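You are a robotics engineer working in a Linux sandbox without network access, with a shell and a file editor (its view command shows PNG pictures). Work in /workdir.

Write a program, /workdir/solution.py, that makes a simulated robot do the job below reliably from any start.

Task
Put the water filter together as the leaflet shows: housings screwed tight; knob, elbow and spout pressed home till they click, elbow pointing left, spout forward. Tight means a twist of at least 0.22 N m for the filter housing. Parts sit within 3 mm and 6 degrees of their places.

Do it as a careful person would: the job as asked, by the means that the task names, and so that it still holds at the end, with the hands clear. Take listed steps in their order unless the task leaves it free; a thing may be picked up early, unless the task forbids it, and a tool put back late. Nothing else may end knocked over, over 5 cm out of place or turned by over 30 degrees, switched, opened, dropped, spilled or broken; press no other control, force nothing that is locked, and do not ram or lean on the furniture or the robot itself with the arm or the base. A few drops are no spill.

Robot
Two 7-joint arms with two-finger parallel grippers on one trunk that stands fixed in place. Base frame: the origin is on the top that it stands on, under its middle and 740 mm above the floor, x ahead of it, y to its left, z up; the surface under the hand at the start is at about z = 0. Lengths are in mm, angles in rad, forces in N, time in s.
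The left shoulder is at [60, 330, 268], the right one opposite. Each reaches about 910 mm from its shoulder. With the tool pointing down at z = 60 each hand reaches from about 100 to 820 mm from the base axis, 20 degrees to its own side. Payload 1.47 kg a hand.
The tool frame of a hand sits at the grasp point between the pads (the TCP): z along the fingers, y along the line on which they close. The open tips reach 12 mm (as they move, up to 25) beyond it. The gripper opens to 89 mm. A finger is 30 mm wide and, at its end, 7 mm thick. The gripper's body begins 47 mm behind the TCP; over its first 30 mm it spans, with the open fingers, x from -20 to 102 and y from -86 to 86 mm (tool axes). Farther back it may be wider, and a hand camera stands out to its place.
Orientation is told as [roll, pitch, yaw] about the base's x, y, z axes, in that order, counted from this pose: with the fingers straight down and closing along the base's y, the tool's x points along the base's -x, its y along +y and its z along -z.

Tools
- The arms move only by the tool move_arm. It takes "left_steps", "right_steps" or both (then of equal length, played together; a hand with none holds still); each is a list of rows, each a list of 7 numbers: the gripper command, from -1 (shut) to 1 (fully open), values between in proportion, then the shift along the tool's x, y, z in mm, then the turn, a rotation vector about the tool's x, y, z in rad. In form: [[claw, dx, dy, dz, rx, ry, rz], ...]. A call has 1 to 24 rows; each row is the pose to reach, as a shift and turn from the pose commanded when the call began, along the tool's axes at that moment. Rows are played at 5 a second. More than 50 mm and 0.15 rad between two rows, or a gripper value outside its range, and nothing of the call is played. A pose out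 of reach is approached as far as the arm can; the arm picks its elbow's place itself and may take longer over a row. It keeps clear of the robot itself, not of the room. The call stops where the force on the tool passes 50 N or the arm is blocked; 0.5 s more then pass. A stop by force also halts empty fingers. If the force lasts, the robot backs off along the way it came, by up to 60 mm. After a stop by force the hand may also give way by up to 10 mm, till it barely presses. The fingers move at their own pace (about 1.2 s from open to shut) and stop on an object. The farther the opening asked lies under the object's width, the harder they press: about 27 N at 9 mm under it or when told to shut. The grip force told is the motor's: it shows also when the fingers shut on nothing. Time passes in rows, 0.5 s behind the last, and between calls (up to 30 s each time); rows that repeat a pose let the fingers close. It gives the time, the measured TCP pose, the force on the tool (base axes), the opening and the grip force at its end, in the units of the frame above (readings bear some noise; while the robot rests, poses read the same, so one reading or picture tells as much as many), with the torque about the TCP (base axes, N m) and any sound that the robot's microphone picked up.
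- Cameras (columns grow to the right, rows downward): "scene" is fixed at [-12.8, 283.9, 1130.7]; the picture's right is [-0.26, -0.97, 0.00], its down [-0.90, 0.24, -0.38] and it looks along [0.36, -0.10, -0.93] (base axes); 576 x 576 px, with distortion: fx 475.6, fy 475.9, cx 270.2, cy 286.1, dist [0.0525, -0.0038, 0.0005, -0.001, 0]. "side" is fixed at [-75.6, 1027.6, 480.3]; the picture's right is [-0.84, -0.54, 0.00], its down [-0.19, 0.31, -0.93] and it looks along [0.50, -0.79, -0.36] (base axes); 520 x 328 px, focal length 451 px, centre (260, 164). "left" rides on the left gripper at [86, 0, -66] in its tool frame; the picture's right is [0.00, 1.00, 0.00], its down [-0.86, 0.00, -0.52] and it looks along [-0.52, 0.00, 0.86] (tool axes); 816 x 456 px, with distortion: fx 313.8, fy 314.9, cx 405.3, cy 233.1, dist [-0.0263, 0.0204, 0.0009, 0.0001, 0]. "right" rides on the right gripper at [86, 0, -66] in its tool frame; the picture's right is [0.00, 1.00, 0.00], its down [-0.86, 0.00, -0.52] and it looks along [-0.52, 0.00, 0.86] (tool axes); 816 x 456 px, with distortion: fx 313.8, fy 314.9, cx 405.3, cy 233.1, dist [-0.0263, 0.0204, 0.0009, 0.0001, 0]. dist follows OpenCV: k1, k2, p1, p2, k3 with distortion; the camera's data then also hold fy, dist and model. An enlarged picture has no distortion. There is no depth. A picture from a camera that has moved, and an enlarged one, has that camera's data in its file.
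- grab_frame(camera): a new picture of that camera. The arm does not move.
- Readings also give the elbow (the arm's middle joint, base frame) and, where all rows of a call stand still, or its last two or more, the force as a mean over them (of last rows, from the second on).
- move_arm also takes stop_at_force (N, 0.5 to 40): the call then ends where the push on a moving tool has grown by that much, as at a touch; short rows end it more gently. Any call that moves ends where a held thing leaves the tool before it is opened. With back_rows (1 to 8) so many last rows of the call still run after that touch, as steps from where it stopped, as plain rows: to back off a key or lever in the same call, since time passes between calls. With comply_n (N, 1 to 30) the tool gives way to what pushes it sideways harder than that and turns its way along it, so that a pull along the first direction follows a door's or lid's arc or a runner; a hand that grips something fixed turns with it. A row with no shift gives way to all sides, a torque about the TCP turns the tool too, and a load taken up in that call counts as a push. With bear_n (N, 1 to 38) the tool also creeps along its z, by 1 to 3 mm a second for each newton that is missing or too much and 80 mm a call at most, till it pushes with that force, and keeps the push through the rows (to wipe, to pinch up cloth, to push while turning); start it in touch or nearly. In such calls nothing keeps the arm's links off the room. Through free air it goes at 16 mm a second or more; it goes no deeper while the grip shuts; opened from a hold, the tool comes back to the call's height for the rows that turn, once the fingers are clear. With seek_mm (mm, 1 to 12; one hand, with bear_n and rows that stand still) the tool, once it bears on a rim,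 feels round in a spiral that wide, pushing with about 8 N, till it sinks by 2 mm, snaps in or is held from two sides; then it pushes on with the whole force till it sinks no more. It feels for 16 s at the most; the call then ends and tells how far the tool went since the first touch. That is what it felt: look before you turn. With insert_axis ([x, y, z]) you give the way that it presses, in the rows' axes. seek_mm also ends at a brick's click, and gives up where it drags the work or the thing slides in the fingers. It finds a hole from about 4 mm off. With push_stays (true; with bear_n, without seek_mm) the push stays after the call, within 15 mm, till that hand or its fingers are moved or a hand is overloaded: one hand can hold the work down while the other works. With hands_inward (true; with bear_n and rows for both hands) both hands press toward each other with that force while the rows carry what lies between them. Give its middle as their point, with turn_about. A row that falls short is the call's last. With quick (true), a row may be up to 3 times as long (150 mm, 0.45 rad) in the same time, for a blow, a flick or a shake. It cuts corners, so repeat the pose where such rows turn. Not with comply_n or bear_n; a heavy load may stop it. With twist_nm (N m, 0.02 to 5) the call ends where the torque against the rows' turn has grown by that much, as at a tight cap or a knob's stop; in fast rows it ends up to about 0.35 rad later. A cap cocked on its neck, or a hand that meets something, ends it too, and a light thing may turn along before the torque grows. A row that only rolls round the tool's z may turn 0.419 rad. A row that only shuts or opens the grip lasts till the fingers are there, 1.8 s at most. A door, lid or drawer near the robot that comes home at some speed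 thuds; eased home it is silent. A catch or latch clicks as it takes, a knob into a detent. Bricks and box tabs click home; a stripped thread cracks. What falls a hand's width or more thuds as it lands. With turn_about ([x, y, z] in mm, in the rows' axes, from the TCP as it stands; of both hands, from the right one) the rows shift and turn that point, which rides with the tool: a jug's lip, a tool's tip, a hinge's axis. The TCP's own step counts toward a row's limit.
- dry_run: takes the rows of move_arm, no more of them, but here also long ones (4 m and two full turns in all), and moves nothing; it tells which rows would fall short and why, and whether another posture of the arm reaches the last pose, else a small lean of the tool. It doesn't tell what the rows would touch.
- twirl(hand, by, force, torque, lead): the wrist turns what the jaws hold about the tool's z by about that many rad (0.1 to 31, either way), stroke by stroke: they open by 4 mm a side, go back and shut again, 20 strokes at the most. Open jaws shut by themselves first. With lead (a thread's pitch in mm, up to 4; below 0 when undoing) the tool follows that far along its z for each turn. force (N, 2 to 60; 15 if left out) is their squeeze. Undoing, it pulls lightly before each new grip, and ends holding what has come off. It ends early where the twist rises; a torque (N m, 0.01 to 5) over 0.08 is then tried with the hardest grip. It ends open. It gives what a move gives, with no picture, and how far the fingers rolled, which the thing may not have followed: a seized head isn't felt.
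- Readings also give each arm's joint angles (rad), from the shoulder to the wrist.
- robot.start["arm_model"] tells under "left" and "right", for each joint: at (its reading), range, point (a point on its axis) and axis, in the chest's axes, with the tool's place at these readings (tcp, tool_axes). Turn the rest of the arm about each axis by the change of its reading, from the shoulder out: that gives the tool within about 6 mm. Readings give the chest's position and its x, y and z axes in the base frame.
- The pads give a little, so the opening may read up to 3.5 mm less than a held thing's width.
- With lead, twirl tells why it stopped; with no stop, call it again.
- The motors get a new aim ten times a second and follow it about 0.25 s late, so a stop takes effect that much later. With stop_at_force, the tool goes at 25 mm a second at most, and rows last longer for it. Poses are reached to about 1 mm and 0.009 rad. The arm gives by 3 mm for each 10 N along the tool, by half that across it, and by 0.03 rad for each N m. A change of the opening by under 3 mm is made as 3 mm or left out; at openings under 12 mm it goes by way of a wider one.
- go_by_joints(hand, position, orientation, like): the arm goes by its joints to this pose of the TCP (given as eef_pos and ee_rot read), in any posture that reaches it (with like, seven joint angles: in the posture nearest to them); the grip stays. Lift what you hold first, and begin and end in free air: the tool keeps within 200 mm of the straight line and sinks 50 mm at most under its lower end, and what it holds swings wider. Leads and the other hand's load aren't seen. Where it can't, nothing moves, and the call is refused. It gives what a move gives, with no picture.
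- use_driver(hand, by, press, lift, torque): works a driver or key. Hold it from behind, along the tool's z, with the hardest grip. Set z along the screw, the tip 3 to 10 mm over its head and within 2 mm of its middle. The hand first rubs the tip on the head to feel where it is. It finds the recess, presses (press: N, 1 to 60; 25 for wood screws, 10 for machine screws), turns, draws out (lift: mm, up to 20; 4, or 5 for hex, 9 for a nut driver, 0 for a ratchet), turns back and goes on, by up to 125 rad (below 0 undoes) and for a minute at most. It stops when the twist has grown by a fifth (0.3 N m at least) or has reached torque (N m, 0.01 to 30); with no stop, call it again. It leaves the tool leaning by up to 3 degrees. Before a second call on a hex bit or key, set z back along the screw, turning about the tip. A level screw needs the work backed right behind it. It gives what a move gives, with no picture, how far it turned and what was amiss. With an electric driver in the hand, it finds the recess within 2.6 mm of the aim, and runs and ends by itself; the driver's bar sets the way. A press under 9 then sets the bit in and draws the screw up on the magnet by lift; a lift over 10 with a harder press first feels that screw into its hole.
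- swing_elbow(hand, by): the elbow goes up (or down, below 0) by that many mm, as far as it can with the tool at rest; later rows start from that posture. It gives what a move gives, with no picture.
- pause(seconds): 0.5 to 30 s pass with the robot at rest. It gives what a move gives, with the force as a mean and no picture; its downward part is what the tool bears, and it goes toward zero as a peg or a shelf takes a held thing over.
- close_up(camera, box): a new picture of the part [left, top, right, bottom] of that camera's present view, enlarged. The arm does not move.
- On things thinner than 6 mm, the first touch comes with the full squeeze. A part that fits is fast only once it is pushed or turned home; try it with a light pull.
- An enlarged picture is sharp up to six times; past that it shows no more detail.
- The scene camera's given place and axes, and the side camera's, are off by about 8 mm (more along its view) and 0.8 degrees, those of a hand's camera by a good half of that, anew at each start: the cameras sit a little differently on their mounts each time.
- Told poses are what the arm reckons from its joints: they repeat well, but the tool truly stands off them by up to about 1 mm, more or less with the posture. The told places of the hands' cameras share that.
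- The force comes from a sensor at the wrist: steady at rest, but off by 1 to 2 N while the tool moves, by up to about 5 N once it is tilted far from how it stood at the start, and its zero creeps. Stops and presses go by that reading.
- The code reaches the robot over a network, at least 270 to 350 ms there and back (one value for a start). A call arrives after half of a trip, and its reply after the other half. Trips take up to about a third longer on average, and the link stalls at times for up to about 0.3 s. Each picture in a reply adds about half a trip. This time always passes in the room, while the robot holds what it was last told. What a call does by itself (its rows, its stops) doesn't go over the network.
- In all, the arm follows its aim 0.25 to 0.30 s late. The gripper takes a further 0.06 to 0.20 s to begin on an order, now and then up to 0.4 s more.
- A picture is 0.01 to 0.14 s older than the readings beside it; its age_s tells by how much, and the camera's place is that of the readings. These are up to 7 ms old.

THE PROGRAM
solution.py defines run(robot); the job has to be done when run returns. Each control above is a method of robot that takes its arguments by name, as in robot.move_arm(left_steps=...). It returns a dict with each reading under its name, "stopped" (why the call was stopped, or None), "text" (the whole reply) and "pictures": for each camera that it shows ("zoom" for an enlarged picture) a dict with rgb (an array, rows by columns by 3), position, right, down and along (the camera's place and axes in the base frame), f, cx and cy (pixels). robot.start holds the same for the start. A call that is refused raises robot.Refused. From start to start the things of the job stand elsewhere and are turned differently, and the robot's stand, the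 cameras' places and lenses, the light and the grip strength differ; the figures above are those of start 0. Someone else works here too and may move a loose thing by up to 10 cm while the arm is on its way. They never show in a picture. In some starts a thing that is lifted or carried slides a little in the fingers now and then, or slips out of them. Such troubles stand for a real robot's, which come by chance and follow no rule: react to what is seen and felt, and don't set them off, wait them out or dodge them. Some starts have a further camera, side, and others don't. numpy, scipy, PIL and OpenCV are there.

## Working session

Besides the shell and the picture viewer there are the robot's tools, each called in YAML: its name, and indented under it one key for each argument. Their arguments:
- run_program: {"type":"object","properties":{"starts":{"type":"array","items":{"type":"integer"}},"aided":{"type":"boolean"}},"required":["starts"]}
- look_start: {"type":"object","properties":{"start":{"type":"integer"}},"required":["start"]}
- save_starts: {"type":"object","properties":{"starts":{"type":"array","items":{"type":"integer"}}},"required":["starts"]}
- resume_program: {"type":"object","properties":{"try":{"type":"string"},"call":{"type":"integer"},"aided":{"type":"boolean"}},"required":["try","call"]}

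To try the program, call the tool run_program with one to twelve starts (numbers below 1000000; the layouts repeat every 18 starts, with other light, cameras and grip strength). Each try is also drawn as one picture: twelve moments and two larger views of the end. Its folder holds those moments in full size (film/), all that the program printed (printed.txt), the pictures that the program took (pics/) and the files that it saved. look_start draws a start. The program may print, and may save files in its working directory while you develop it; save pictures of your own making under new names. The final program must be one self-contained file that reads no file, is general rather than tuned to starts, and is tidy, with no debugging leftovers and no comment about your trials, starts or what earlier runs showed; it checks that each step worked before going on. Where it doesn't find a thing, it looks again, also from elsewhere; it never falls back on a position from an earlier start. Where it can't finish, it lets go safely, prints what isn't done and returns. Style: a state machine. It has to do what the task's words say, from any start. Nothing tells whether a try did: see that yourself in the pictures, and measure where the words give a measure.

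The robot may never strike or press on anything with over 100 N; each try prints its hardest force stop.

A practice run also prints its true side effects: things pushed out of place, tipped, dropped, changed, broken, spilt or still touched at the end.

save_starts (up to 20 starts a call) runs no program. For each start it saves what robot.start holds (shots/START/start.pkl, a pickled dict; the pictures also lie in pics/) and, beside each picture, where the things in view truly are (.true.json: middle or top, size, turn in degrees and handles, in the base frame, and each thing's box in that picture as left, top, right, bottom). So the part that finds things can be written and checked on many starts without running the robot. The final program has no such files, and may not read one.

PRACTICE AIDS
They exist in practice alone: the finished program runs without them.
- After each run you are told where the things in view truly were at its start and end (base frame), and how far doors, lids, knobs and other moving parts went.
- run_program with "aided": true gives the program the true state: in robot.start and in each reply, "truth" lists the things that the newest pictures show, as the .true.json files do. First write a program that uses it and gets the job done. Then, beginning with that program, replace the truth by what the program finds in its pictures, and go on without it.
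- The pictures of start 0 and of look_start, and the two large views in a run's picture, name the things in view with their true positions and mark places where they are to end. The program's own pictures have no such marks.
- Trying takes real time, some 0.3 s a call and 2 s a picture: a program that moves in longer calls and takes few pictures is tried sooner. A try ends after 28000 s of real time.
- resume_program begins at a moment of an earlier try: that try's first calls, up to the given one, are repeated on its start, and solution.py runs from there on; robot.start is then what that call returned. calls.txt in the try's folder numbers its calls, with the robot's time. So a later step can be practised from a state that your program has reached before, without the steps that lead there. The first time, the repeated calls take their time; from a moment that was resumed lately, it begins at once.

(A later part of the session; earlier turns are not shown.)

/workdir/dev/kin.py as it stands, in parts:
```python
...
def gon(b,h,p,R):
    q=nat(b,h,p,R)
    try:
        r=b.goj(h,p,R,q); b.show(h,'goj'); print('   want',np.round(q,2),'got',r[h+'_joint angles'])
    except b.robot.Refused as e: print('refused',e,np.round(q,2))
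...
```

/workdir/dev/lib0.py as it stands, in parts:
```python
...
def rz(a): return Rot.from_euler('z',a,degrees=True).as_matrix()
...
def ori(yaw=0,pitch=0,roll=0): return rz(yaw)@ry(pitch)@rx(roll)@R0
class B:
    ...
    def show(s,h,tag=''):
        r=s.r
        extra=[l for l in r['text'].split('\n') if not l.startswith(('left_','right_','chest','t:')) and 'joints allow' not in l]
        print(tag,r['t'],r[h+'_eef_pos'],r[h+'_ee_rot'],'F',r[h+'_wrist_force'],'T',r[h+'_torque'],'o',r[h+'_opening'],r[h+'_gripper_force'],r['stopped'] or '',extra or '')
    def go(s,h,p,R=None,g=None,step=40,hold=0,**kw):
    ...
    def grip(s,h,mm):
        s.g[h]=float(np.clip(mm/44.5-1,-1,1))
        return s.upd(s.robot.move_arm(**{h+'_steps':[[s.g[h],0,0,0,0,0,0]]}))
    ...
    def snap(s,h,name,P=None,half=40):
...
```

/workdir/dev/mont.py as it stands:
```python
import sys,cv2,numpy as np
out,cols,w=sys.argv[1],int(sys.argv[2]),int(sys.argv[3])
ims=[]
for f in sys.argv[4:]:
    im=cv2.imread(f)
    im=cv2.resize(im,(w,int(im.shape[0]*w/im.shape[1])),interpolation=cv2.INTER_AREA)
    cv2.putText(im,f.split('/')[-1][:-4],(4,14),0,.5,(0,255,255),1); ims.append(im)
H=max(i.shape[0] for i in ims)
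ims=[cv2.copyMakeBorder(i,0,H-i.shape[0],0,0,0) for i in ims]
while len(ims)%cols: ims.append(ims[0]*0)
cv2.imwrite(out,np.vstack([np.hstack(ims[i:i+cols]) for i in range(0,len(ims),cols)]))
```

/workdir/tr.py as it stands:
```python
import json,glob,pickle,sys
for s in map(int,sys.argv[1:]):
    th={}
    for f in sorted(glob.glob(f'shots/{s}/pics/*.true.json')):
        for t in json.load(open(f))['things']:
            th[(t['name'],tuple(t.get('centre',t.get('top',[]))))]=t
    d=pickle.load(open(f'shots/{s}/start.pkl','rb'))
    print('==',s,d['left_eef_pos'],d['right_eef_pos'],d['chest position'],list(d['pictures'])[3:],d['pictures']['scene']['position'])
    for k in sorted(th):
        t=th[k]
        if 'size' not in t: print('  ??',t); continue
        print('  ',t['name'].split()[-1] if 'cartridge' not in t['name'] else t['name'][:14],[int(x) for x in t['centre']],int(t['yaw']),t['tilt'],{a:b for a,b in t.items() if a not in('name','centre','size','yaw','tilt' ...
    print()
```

View /workdir/pics/a.png

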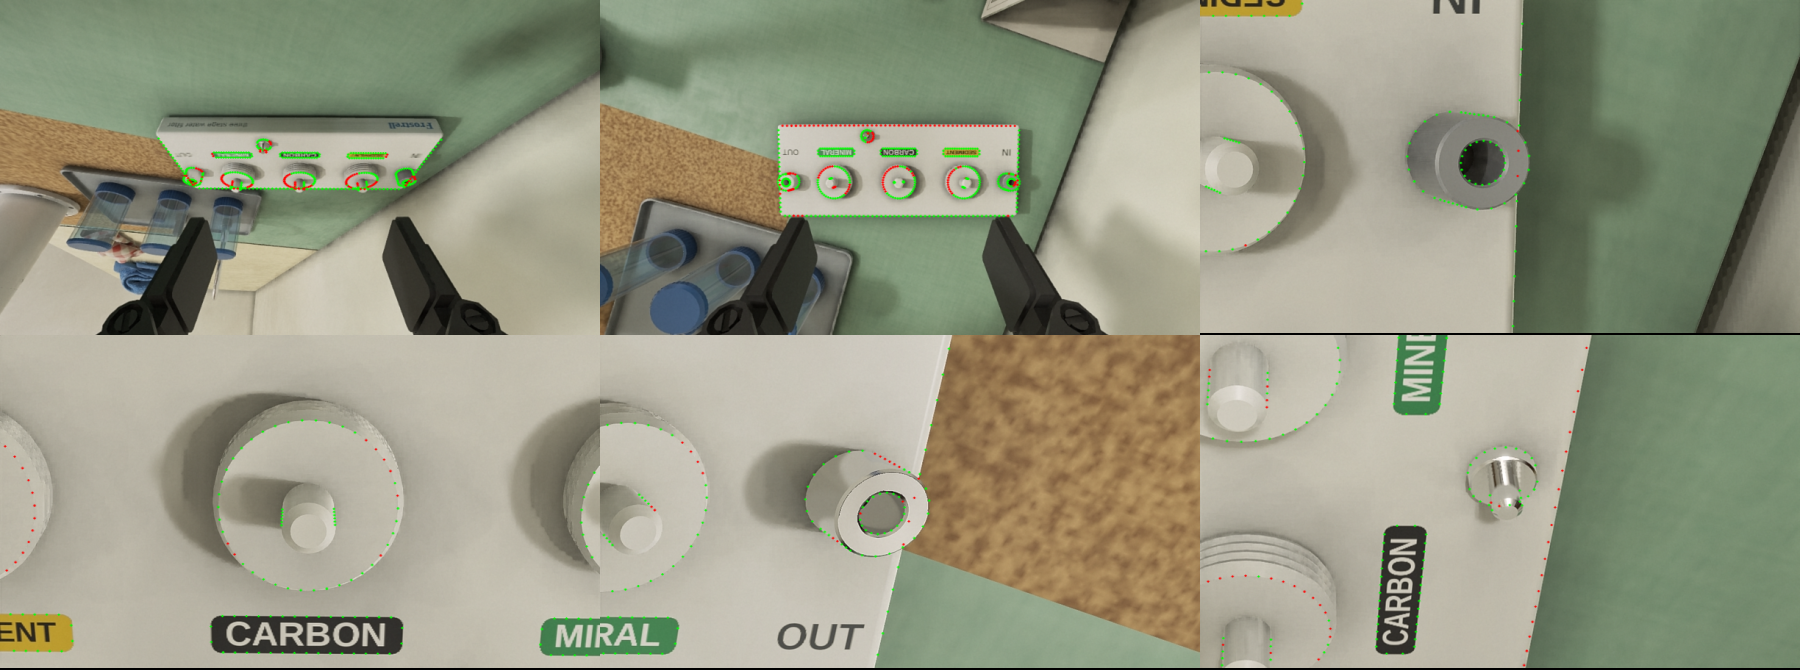

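```bash
cd /workdir/dev
cat > e5.py <<'E'
def tip(w): return 12+np.sqrt(55**2-(w/2-8.9)**2)-42
def tru(b,name,near=None):
    r=b.robot.grab_frame(camera='scene'); r2=b.robot.grab_frame(camera='side')
    for t in {str(t['centre']):t for t in r['truth']+r2['truth']}.values():
        if name in t['name'] and (near is None or np.linalg.norm(np.array(t['centre'][:2])-near[:2])<45): print('   TRUE',t['name'],t['centre'],t['yaw'],t['tilt'],{k:v for k,v in t.items() if k not in('name','centre','size','yaw','tilt','foot_top_z','box')} or '')
BY=-161.5
def onbase(x,y,z): return np.array([500.6,-9.3,0])+rz(BY)@[x,y,z]
def up(b,h,z,**k):
    p,R=b.pose(h); return b.go(h,[p[0],p[1],z],R,**k)
def run(robot):
    b=B(robot)
    gon(b,'left',[250,560,330],ori(150))
    h='right'; R=ori(180)
    gon(b,h,[280,-325,220],R); b.grip(h,45); up(b,h,8+tip(25)); b.show(h,'at knob')
    b.grip(h,10); b.show(h,'gripped'); up(b,h,220); 
    R=ori(BY+90); P=onbase(42.5,-47,0)
    gon(b,h,[P[0],P[1],220],R); b.go(h,[P[0],P[1],46+15+4+tip(25)],R,hold=2); b.show(h,'hover'); b.snap(h,'knobh'); tru(b,'knob')
    b.go(h,[P[0],P[1],46+2+4+tip(25)],R,hold=2)
    for i in range(3):
        b.go(h,[P[0],P[1],25+4+tip(25)],R,step=2,stop_at_force=[5,15,25][i]); b.show(h,'press'); tru(b,'knob')
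    b.grip(h,45); up(b,h,250); tru(b,'knob'); tru(b,'base')
    gon(b,h,[300,-400,300],ori(180))
    h='left'; R=ori(-98-90+180-180)
    gon(b,h,[349,438,150],R); b.grip(h,72); up(b,h,9+tip(58)); b.show(h,'at seal')
    for w in (60,56,52,48):
        b.grip(h,w); b.show(h,f'grip{w}'); b.snap(h,f'seal{w}',[349,438,15],45)
    b.grip(h,55); b.show(h,'55')
    up(b,h,200); b.show(h); tru(b,'seal',np.array([349,438]))
    R=ori(BY+90); P=onbase(0,14,0)
    gon(b,h,[P[0],P[1],200],R); b.go(h,[P[0],P[1],66+tip(58)],R,hold=2); b.show(h,'hover'); b.snap(h,'sealh'); tru(b,'seal',P)
    b.go(h,[P[0],P[1],30+tip(58)],R,step=2,stop_at_force=4); b.show(h,'down'); tru(b,'seal',P)
    b.grip(h,70); up(b,h,120);b.snap(h,'seald'); tru(b,'seal',P); up(b,h,250)
    R=ori(180-8+90)
    gon(b,h,[275,337,220],R); b.grip(h,60); up(b,h,65+tip(38)); b.grip(h,20); b.show(h,'cart'); up(b,h,250)
    R=ori(BY+90)
    gon(b,h,[P[0],P[1],250],R); b.go(h,[P[0],P[1],62+15+61+tip(38)],R,hold=2); b.show(h,'hover'); b.snap(h,'carth'); tru(b,'carbon')
    for i in range(2):
        b.go(h,[P[0],P[1],36+61+tip(38)],R,step=3,stop_at_force=[5,15,25][i]); b.show(h,'press'); tru(b,'carbon')
    b.grip(h,60); up(b,h,250); tru(b,'carbon'); tru(b,'base')
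    gon(b,'left',[250,560,330],ori(150))
E
cat lib0.py kin.py e5.py | sed 's/b.show(h,.goj.); print.*$/pass/' > ../solution.py
```

```text
(no output)
```

run_program:
  starts: [9]
  aided: true

```text
start 9: the program ran to its end; ended at 113 s after 80 calls; force stops 0; side effects: none; picture: runs/009_start9/film.png
truly, at the start (base frame, mm): water filter base middle [501.0, -9.0, 31.0], turned -161.0 degrees; rubber seal middle [250.0, 452.0, 15.0], turned -8.0 degrees; sediment cartridge middle [433.0, 316.0, 47.0], turned -8.0 degrees; rubber seal middle [349.0, 438.0, 15.0], turned -8.0 degrees; carbon cartridge middle [275.0, 337.0, 47.0], turned -13.0 degrees; rubber seal middle [448.0, 425.0, 15.0], turned -8.0 degrees; mineral cartridge middle [334.0, 330.0, 47.0], turned -8.0 degrees; filter housing middle [221.0, -226.0, 57.0], turned 3.0 degrees; filter housing middle [321.0, -222.0, 57.0], turned 3.0 degrees; filter housing middle [421.0, -217.0, 57.0], turned 3.0 degrees; filter spout middle [427.0, -343.0, 88.0], turned 3.0 degrees; inlet elbow middle [326.0, -325.0, 28.0], turned 93.0 degrees; flow knob middle [280.0, -325.0, 13.0], turned -7.0 degrees; cartridge tray middle [341.0, 384.0, 6.0], turned -98.0 degrees; water filter leaflet middle [640.0, 445.0, 133.0], turned -90.0 degrees; housing tray middle [324.0, -277.0, 10.0], turned -87.0 degrees
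truly, at the end (base frame, mm): water filter base middle [501.0, -9.0, 31.0], turned -161.0 degrees; rubber seal middle [250.0, 452.0, 15.0], turned -8.0 degrees; sediment cartridge middle [433.0, 316.0, 47.0], turned -8.0 degrees; rubber seal middle [347.0, 439.0, 15.0], turned -7.0 degrees; carbon cartridge middle [260.0, 339.0, 47.0], turned -23.0 degrees; rubber seal middle [448.0, 425.0, 15.0], turned -8.0 degrees; mineral cartridge middle [334.0, 330.0, 47.0], turned -8.0 degrees; filter housing middle [221.0, -226.0, 57.0], turned 3.0 degrees; filter housing middle [321.0, -222.0, 57.0], turned 3.0 degrees; filter housing middle [421.0, -217.0, 57.0], turned 3.0 degrees; filter spout middle [427.0, -343.0, 88.0], turned 3.0 degrees; inlet elbow middle [326.0, -325.0, 28.0], turned 93.0 degrees; flow knob middle [446.0, 22.0, 45.0], turned 104.0 degrees; housing tray middle [324.0, -277.0, 10.0], turned -87.0 degrees; cartridge tray middle [341.0, 384.0, 6.0], turned -98.0 degrees; checked napkin middle [130.0, -619.0, 17.0], its own corners [[77.0, -616.0, 25.0], [139.0, -707.0, 3.0], [106.0, -661.0, 32.0], [70.0, -508.0, 3.0]], 19% lying open
e tool changed by as much as was asked; the commanded pose now lies on the row's line, as far along as the tool got"]
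   TRUE flow knob [445.0, 22.0, 45.0] 104.0 1 
press 31.3 [445.8, 21.2, 63.6] [0.0, -0.002, -1.255] F [-8.3, -10.4, 17.6] T [-0.18, 0.21, -0.02] o 24.8 28.4  
   TRUE flow knob [445.0, 22.0, 45.0] 103.0 1 
   TRUE flow knob [446.0, 22.0, 45.0] 104.0 0 
   TRUE water filter base [501.0, -9.0, 31.0] -161.0 0 
at seal 46.2 [348.5, 437.7, 30.0] [0.0, -0.005, 2.998] F [0.1, 0.2, -0.3] T [-0.03, 0.02, 0.01] o 71.9 0.1  
grip60 47.5 [348.5, 437.8, 30.2] [-0.002, -0.002, 2.998] F [0.0, 0.3, -0.1] T [-0.05, 0.0, 0.0] o 60.1 0.0  
grip56 49.1 [348.5, 437.8, 30.1] [-0.002, -0.002, 2.998] F [-0.1, 0.1, -0.1] T [-0.02, -0.01, 0.0] o 56.4 0.8  
grip52 51.1 [348.6, 437.9, 30.3] [-0.002, -0.002, 2.998] F [-0.1, 0.2, 0.2] T [-0.02, -0.03, 0.01] o 51.5 1.5  
grip48 53.6 [348.5, 437.8, 30.3] [-0.002, -0.002, 2.998] F [0.0, -0.1, 1.2] T [-0.03, 0.02, 0.01] o 47.5 0.4  
55 55.5 [348.4, 437.8, 30.2] [-0.002, -0.002, 2.998] F [0.0, 0.0, 0.0] T [-0.01, 0.0, 0.0] o 55.1 0.9  
 57.3 [348.9, 437.8, 200.7] [-0.004, 0.002, 2.999] F [0.0, -0.4, 0.3] T [0.06, -0.01, 0.0] o 54.8 0.1  ['heard: thud']
   TRUE rubber seal [347.0, 439.0, 15.0] -7.0 0 
hover 64.9 [505.1, -22.0, 87.8] [0.004, 0.003, -1.248] F [0.2, 0.1, 0.3] T [-0.02, 0.03, 0.0] o 54.8 0.0  
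down 71.3 [505.7, -22.4, 54.4] [0.004, 0.002, -1.248] F [-0.3, -0.5, 0.5] T [0.05, 0.01, 0.0] o 54.8 0.1 stopped in row 19 (left hand): the force on the tool changed by as much as was asked; the commanded pose now lies on the row's line, as far along as the tool got ["stopped in row 19 (left hand): the force on the tool changed by as much as was asked; the commanded pose now lies on the row's line, as far along as the tool got"]
cart 85.7 [277.0, 337.7, 94.7] [0.014, 0.002, -1.71] F [-1.5, -0.3, 11.2] T [0.04, -0.25, 0.0] o 61.1 22.3  
hover 93.3 [504.8, -23.2, 161.1] [0.0, 0.002, -1.248] F [0.0, -0.7, 0.5] T [0.1, 0.0, 0.0] o 20.1 0.1  
   TRUE carbon cartridge [260.0, 339.0, 47.0] -23.0 0 
press 98.5 [504.8, -22.5, 121.5] [-0.005, -0.005, -1.248] F [0.3, -0.6, 0.4] T [0.09, 0.05, 0.0] o 20.1 0.2  
   TRUE carbon cartridge [260.0, 339.0, 47.0] -23.0 0 
press 100.6 [504.7, -22.8, 121.6] [0.002, 0.0, -1.248] F [-0.2, -0.4, 0.1] T [0.06, -0.02, 0.0] o 20.1 0.0  
   TRUE carbon cartridge [260.0, 339.0, 47.0] -23.0 0 
   TRUE carbon cartridge [260.0, 339.0, 47.0] -23.0 0 
   TRUE water filter base [501.0, -9.0, 31.0] -161.0 0
```

```bash
cd /workdir/runs/009_start9; cut -c1-230 printed.txt | head -14; python3 ../../dev/mont.py ../../pics/a.png 3 500 knobh.png seal60.png seal56.png seal52.png seal48.png seald.png
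```

```text
at knob 11.2 [279.9, -325.0, 32.6] [-0.004, -0.003, -3.138] F [0.1, 0.0, -0.2] T [0.01, 0.02, -0.01] o 44.6 0.0  
gripped 12.9 [279.8, -325.0, 32.5] [-0.002, 0.0, 3.141] F [-0.1, 0.0, -0.1] T [-0.01, -0.01, 0.0] o 24.4 28.0  
hover 19.5 [445.7, 20.9, 89.8] [0.002, 0.004, -1.25] F [-0.1, 0.0, 0.0] T [-0.01, -0.02, 0.0] o 24.8 27.3  
   TRUE flow knob [446.0, 22.0, 71.0] 103.0 2 
   TRUE flow knob [445.0, 22.0, 71.0] 103.0 2 
press 24.5 [445.6, 21.9, 72.3] [-0.005, -0.004, -1.25] F [0.0, -0.1, 0.0] T [-0.02, 0.0, 0.0] o 24.8 27.6 stopped in row 5 (right hand): the force on the tool changed by as much as was asked; the commanded pose now lies on the row
   TRUE flow knob [445.0, 23.0, 54.0] 103.0 3 
press 28.4 [445.7, 21.1, 63.8] [0.002, 0.003, -1.242] F [0.0, -1.1, -0.9] T [0.06, -0.04, -0.03] o 24.8 27.5 stopped in row 10 (right hand): the force on the tool changed by as much as was asked; the commanded pose now lies on the
   TRUE flow knob [445.0, 22.0, 45.0] 104.0 1 
press 31.3 [445.8, 21.2, 63.6] [0.0, -0.002, -1.255] F [-8.3, -10.4, 17.6] T [-0.18, 0.21, -0.02] o 24.8 28.4  
   TRUE flow knob [445.0, 22.0, 45.0] 103.0 1 
   TRUE flow knob [446.0, 22.0, 45.0] 104.0 0 
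   TRUE water filter base [501.0, -9.0, 31.0] -161.0 0 
at seal 46.2 [348.5, 437.7, 30.0] [0.0, -0.005, 2.998] F [0.1, 0.2, -0.3] T [-0.03, 0.02, 0.01] o 71.9 0.1  
```

View /workdir/pics/a.png

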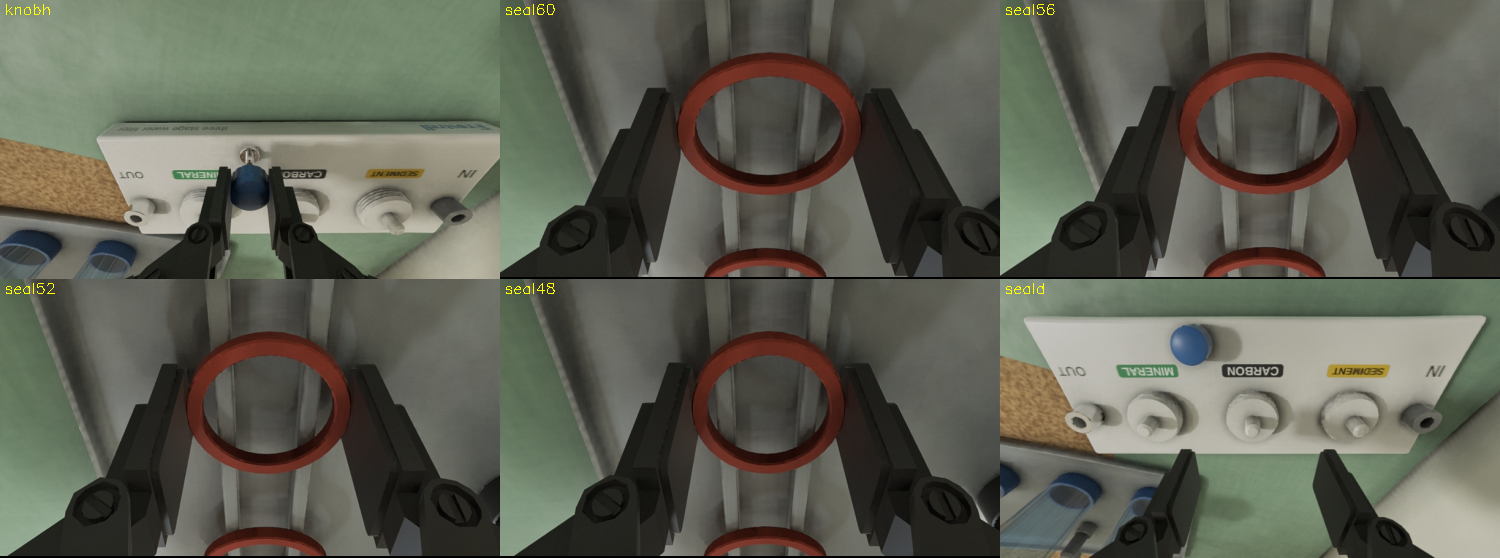

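```bash
cd /workdir/runs/009_start9; grep -n -o "heard[^']*" printed.txt; grep press printed.txt | sed 's/the force on the tool changed[^"]*"//' | cut -c1-400 | head -3; cat calls.txt | sed -n '60,70p'
```

```text
8:heard: snap
20:heard: thud
press 24.5 [445.6, 21.9, 72.3] [-0.005, -0.004, -1.25] F [0.0, -0.1, 0.0] T [-0.02, 0.0, 0.0] o 24.8 27.6 stopped in row 5 (right hand): stopped in row 5 (right hand): the force on the tool changed by as much as was asked; the commanded pose now lies on the row's line, as far along as the tool got"]
press 28.4 [445.7, 21.1, 63.8] [0.002, 0.003, -1.242] F [0.0, -1.1, -0.9] T [0.06, -0.04, -0.03] o 24.8 27.5 stopped in row 10 (right hand): stopped in row 10 (right hand): the force on the tool changed by as much as was asked; the commanded pose now lies on the row's line, as far along as the tool got"]
press 31.3 [445.8, 21.2, 63.6] [0.0, -0.002, -1.255] F [-8.3, -10.4, 17.6] T [-0.18, 0.21, -0.02] o 24.8 28.4  
60 84.4 s move_arm
61 85.7 s move_arm
62 87.1 s move_arm
63 90.6 s go_by_joints
64 93.3 s move_arm
65 93.6 s grab_frame
66 94.2 s grab_frame
67 94.7 s grab_frame
68 98.5 s move_arm
69 98.8 s grab_frame
70 99.3 s grab_frame
```

```bash
cd /workdir/dev; sed -i "s/r\['stopped'\] or '',extra or '')/(r['stopped'] or '')[:60],[e[:200] for e in extra if not e.startswith('stopped')] or '')/" lib0.py
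sed -n '1,/^def run/p' e5.py | head -n -1 > e_common.py
cat >> e_common.py <<'E'
def tr(b,name,near=None,rad=45):
    for t in b.r.get('truth',[]):
        if name in t['name'] and (near is None or np.linalg.norm(np.array(t['centre'][:2])-np.array(near[:2]))<rad): print('      ->',t['name'],t['centre'],t['yaw'],t['tilt'],{k:v for k,v in t.items() if k not in('name','centre','size','yaw','tilt','foot_top_z','box')} or '')
E
cat > e6.py <<'E'
def run(robot):
    b=B(robot)
    gon(b,'right',[300,-400,300],ori(180))
    h='left'
    for S,w,px in (([250,452],54,-85),([349,438.5],50,0),([448,425],0,85)):
        R=ori(172); off=np.array([0,0,0.])
        if w==0: off=np.array([0,23.5,0])
        S=np.r_[S,0]+R@off
        gon(b,h,[S[0],S[1],150],R); b.grip(h,72 if w else 24); up(b,h,9+tip(w or 12),hold=1); b.show(h,'at seal')
        b.grip(h,w); b.show(h,f'grip{w}'); robot.grab_frame(camera='side')
        for z in (60,100,150):
            up(b,h,z); b.show(h); tr(b,'seal',S)
        R=ori(BY+90); P=onbase(px,14,0)+R@off
        gon(b,h,[P[0],P[1],150],R); b.go(h,[P[0],P[1],66+tip(w)],R,hold=2); b.show(h,'hover'); b.snap(h,f'sealh{w}'); tr(b,'seal',P)
        b.go(h,[P[0],P[1],33+tip(w)],R,step=2,stop_at_force=3); b.show(h,'down'); tr(b,'seal',P); b.snap(h,f'seall{w}')
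        b.grip(h,66 if w else 22); b.show(h,'open'); tr(b,'seal',P); up(b,h,100);b.snap(h,f'seald{w}'); tr(b,'seal',P); up(b,h,200)
    R=ori(180-8)
    P=onbase(0,14,0)
    gon(b,h,[275,337,220],R); b.grip(h,60); up(b,h,65+tip(38)); b.grip(h,20); b.show(h,'cart'); up(b,h,250)
    R=ori(BY+90)
    gon(b,h,[P[0],P[1],250],R); b.go(h,[P[0],P[1],62+15+61+tip(38)],R,hold=2); b.show(h,'hover'); b.snap(h,'carth'); tr(b,'carbon')
    for i in range(2):
        b.go(h,[P[0],P[1],36+61+tip(38)],R,step=3,stop_at_force=[5,15,25][i]); b.show(h,'press'); tr(b,'carbon')
    b.grip(h,60); up(b,h,250); tr(b,'carbon'); tr(b,'base')
    gon(b,'left',[250,560,330],ori(150))
E
cat lib0.py kin.py e_common.py e6.py | sed 's/b.show(h,.goj.); print.*$/pass/' > ../solution.py
```

```text
(no output)
```

run_program:
  starts: [9]
  aided: true

```text
start 9: the program ran to its end; ended at 123 s after 65 calls; force stops 0; side effects: none; picture: runs/010_start9/film.png
truly, at the start (base frame, mm): water filter base middle [501.0, -9.0, 31.0], turned -161.0 degrees; rubber seal middle [250.0, 452.0, 15.0], turned -8.0 degrees; sediment cartridge middle [433.0, 316.0, 47.0], turned -8.0 degrees; rubber seal middle [349.0, 438.0, 15.0], turned -8.0 degrees; carbon cartridge middle [275.0, 337.0, 47.0], turned -13.0 degrees; rubber seal middle [448.0, 425.0, 15.0], turned -8.0 degrees; mineral cartridge middle [334.0, 330.0, 47.0], turned -8.0 degrees; filter housing middle [221.0, -226.0, 57.0], turned 3.0 degrees; filter housing middle [321.0, -222.0, 57.0], turned 3.0 degrees; filter housing middle [421.0, -217.0, 57.0], turned 3.0 degrees; filter spout middle [427.0, -343.0, 88.0], turned 3.0 degrees; inlet elbow middle [326.0, -325.0, 28.0], turned 93.0 degrees; flow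 knob middle [280.0, -325.0, 13.0], turned -7.0 degrees; cartridge tray middle [341.0, 384.0, 6.0], turned -98.0 degrees; water filter leaflet middle [640.0, 445.0, 133.0], turned -90.0 degrees; housing tray middle [324.0, -277.0, 10.0], turned -87.0 degrees
truly, at the end (base frame, mm): water filter base middle [501.0, -9.0, 31.0], turned -161.0 degrees; rubber seal middle [251.0, 450.0, 15.0], turned -8.0 degrees; sediment cartridge middle [432.0, 312.0, 47.0], turned -8.0 degrees; rubber seal middle [349.0, 436.0, 15.0], turned -8.0 degrees; carbon cartridge middle [505.0, -22.0, 89.0], turned 101.0 degrees; rubber seal middle [424.0, -50.0, 35.0], turned 111.0 degrees; mineral cartridge middle [333.0, 326.0, 47.0], turned -9.0 degrees; filter housing middle [221.0, -226.0, 57.0], turned 3.0 degrees; filter housing middle [321.0, -222.0, 57.0], turned 3.0 degrees; filter housing middle [421.0, -217.0, 57.0], turned 3.0 degrees; filter spout middle [427.0, -343.0, 88.0], turned 3.0 degrees; inlet elbow middle [326.0, -325.0, 28.0], turned 93.0 degrees; flow knob middle [280.0, -325.0, 13.0], turned -7.0 degrees; housing tray middle [324.0, -277.0, 10.0], turned -87.0 degrees; cartridge tray middle [341.0, 381.0, 6.0], turned -98.0 degrees; checked napkin middle [130.0, -619.0, 17.0], its own corners [[77.0, -616.0, 25.0], [139.0, -707.0, 3.0], [106.0, -661.0, 32.0], [70.0, -508.0, 3.0]], 19% lying open
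2 0.1  
      -> rubber seal [349.0, 439.0, 15.0] -8.0 0 
hover 51.5 [505.5, -22.8, 88.6] [-0.004, -0.004, -1.244] F [0.0, -0.2, -0.1] T [0.02, 0.0, 0.0] o 50.2 0.1  
down 56.3 [504.9, -22.1, 55.1] [-0.004, -0.004, -1.244] F [-0.7, 0.0, 2.1] T [0.12, -0.02, 0.03] o 50.2 0.0  
open 58.3 [505.1, -22.3, 55.2] [0.001, 0.003, -1.244] F [0.3, -0.2, 0.1] T [0.03, 0.04, 0.0] o 66.0 0.1  
at seal 69.3 [444.5, 402.4, 33.2] [0.004, 0.002, 3.002] F [0.1, -0.2, 0.2] T [0.03, 0.01, -0.01] o 24.1 0.2  
grip0 71.0 [445.2, 404.9, 34.7] [-0.002, 0.004, 3.005] F [0.4, 4.3, 1.8] T [0.13, 0.0, -0.07] o 10.9 28.3  
 72.6 [444.2, 402.2, 59.1] [0.003, 0.001, 3.004] F [0.0, -0.8, -0.2] T [0.11, 0.0, 0.01] o 10.6 28.1  
      -> rubber seal [447.0, 427.0, 39.0] -7.0 0 
 73.8 [443.9, 402.4, 100.2] [0.003, 0.001, 3.002] F [-0.1, -0.3, -0.1] T [0.04, -0.01, -0.01] o 10.6 27.9  
      -> rubber seal [447.0, 427.0, 80.0] -7.0 0 
 75.1 [444.7, 401.5, 150.3] [0.003, 0.001, 3.002] F [-0.3, -0.3, 0.7] T [0.05, -0.07, -0.01] o 10.6 27.9  
      -> rubber seal [448.0, 426.0, 130.0] -7.0 0 
hover 81.3 [446.7, -42.1, 89.9] [0.0, 0.002, -1.249] F [-0.4, -0.1, 0.2] T [0.01, -0.06, 0.0] o 10.6 28.3  
      -> rubber seal [425.0, -48.0, 70.0] 109.0 0 
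down 85.1 [447.2, -42.4, 71.1] [0.0, 0.0, -1.249] F [0.1, -0.3, 0.6] T [0.04, 0.02, 0.01] o 10.6 28.0 stopped in row 12 (left hand): the force on the tool changed 
      -> rubber seal [426.0, -49.0, 51.0] 109.0 0 
open 87.1 [449.4, -41.4, 71.6] [0.003, -0.002, -1.246] F [3.2, -0.1, -0.2] T [0.06, -0.06, 0.01] o 21.1 0.1  
      -> rubber seal [424.0, -50.0, 35.0] 111.0 0 
      -> rubber seal [424.0, -50.0, 35.0] 111.0 0 
cart 100.0 [274.1, 337.0, 89.1] [0.002, -0.002, 3.004] F [0.2, -0.7, 0.6] T [0.03, 0.03, 0.0] o 37.6 28.0  
hover 108.1 [505.2, -22.7, 162.1] [0.0, 0.001, -1.244] F [0.0, -0.1, -0.6] T [0.01, 0.0, 0.01] o 37.6 28.1  
      -> carbon cartridge [506.0, -21.0, 120.0] 102.0 1 
press 112.1 [504.8, -23.4, 131.0] [-0.005, -0.003, -1.246] F [-0.9, -1.7, 0.5] T [0.02, 0.1, 0.01] o 37.6 27.7 stopped in row 13 (left hand): the force on the tool changed 
      -> carbon cartridge [506.0, -22.0, 89.0] 102.0 0 
press 114.0 [505.3, -23.4, 131.0] [-0.007, -0.004, -1.246] F [-0.8, -1.2, 0.9] T [0.01, 0.0, 0.0] o 37.6 27.7 stopped in row 4 (left hand): the force on the tool changed  
      -> carbon cartridge [506.0, -22.0, 89.0] 102.0 1 
      -> carbon cartridge [505.0, -22.0, 89.0] 101.0 0 
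      -> water filter base [501.0, -9.0, 31.0] -161.0 0
```

```bash
cd /workdir/runs/010_start9; head -22 printed.txt | cut -c1-170
```

```text
at seal 10.2 [249.6, 451.9, 31.6] [0.004, -0.002, 3.0] F [-0.2, -0.2, 0.2] T [0.02, -0.03, 0.0] o 71.9 0.1  
grip54 11.6 [249.6, 452.0, 31.7] [0.002, -0.002, 3.0] F [-0.4, 0.0, 0.4] T [0.01, -0.08, 0.01] o 54.5 1.3  
 13.2 [250.2, 451.9, 59.5] [0.002, 0.0, 3.0] F [0.0, -0.3, -0.3] T [0.03, 0.02, -0.01] o 54.5 1.4  
      -> rubber seal [250.0, 452.0, 40.0] -8.0 0 
 14.4 [249.6, 452.1, 99.8] [0.002, 0.0, 3.0] F [-0.1, -0.3, 0.3] T [0.04, -0.02, 0.0] o 54.1 0.1  
      -> rubber seal [250.0, 452.0, 15.0] -8.0 0 
 15.7 [250.1, 452.3, 151.0] [0.002, 0.002, 3.0] F [0.1, -0.1, 0.2] T [0.02, 0.01, -0.01] o 54.1 0.1  
      -> rubber seal [250.0, 452.0, 15.0] -8.0 0 
hover 22.1 [585.2, 4.5, 88.7] [-0.007, -0.002, -1.248] F [-0.4, -0.4, 0.3] T [0.06, -0.06, 0.0] o 54.1 0.0  
down 26.9 [585.8, 4.8, 54.5] [0.0, 0.003, -1.248] F [0.1, 0.3, 0.3] T [-0.03, 0.01, 0.0] o 54.1 0.1  
open 28.9 [585.9, 4.7, 54.5] [0.0, 0.003, -1.248] F [0.0, 0.2, 0.3] T [-0.03, 0.01, 0.0] o 66.0 0.1  
at seal 39.6 [348.6, 438.7, 31.0] [0.005, 0.0, 3.0] F [0.0, 0.1, -0.4] T [-0.02, -0.02, 0.0] o 71.9 0.0  
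grip50 41.1 [349.0, 439.4, 31.0] [0.005, 0.0, 3.0] F [-0.1, -0.6, -0.2] T [0.06, -0.03, 0.01] o 50.8 1.0  
 42.8 [349.0, 439.0, 60.4] [0.004, 0.002, 3.0] F [-0.3, -0.2, 0.0] T [0.04, -0.05, -0.01] o 50.2 0.6  
      -> rubber seal [349.0, 439.0, 37.0] -8.0 2 
 43.9 [349.6, 438.6, 100.0] [-0.002, 0.001, 3.002] F [0.8, 0.3, -0.1] T [-0.04, 0.11, 0.01] o 50.2 0.1  
      -> rubber seal [349.0, 439.0, 15.0] -8.0 0 
 45.2 [349.4, 438.9, 150.5] [-0.003, 0.001, 3.0] F [0.0, 0.4, 0.1] T [-0.06, 0.0, -0.01] o 50.2 0.1  
      -> rubber seal [349.0, 439.0, 15.0] -8.0 0 
hover 51.5 [505.5, -22.8, 88.6] [-0.004, -0.004, -1.244] F [0.0, -0.2, -0.1] T [0.02, 0.0, 0.0] o 50.2 0.1  
down 56.3 [504.9, -22.1, 55.1] [-0.004, -0.004, -1.244] F [-0.7, 0.0, 2.1] T [0.12, -0.02, 0.03] o 50.2 0.0  
open 58.3 [505.1, -22.3, 55.2] [0.001, 0.003, -1.244] F [0.3, -0.2, 0.1] T [0.03, 0.04, 0.0] o 66.0 0.1  
```

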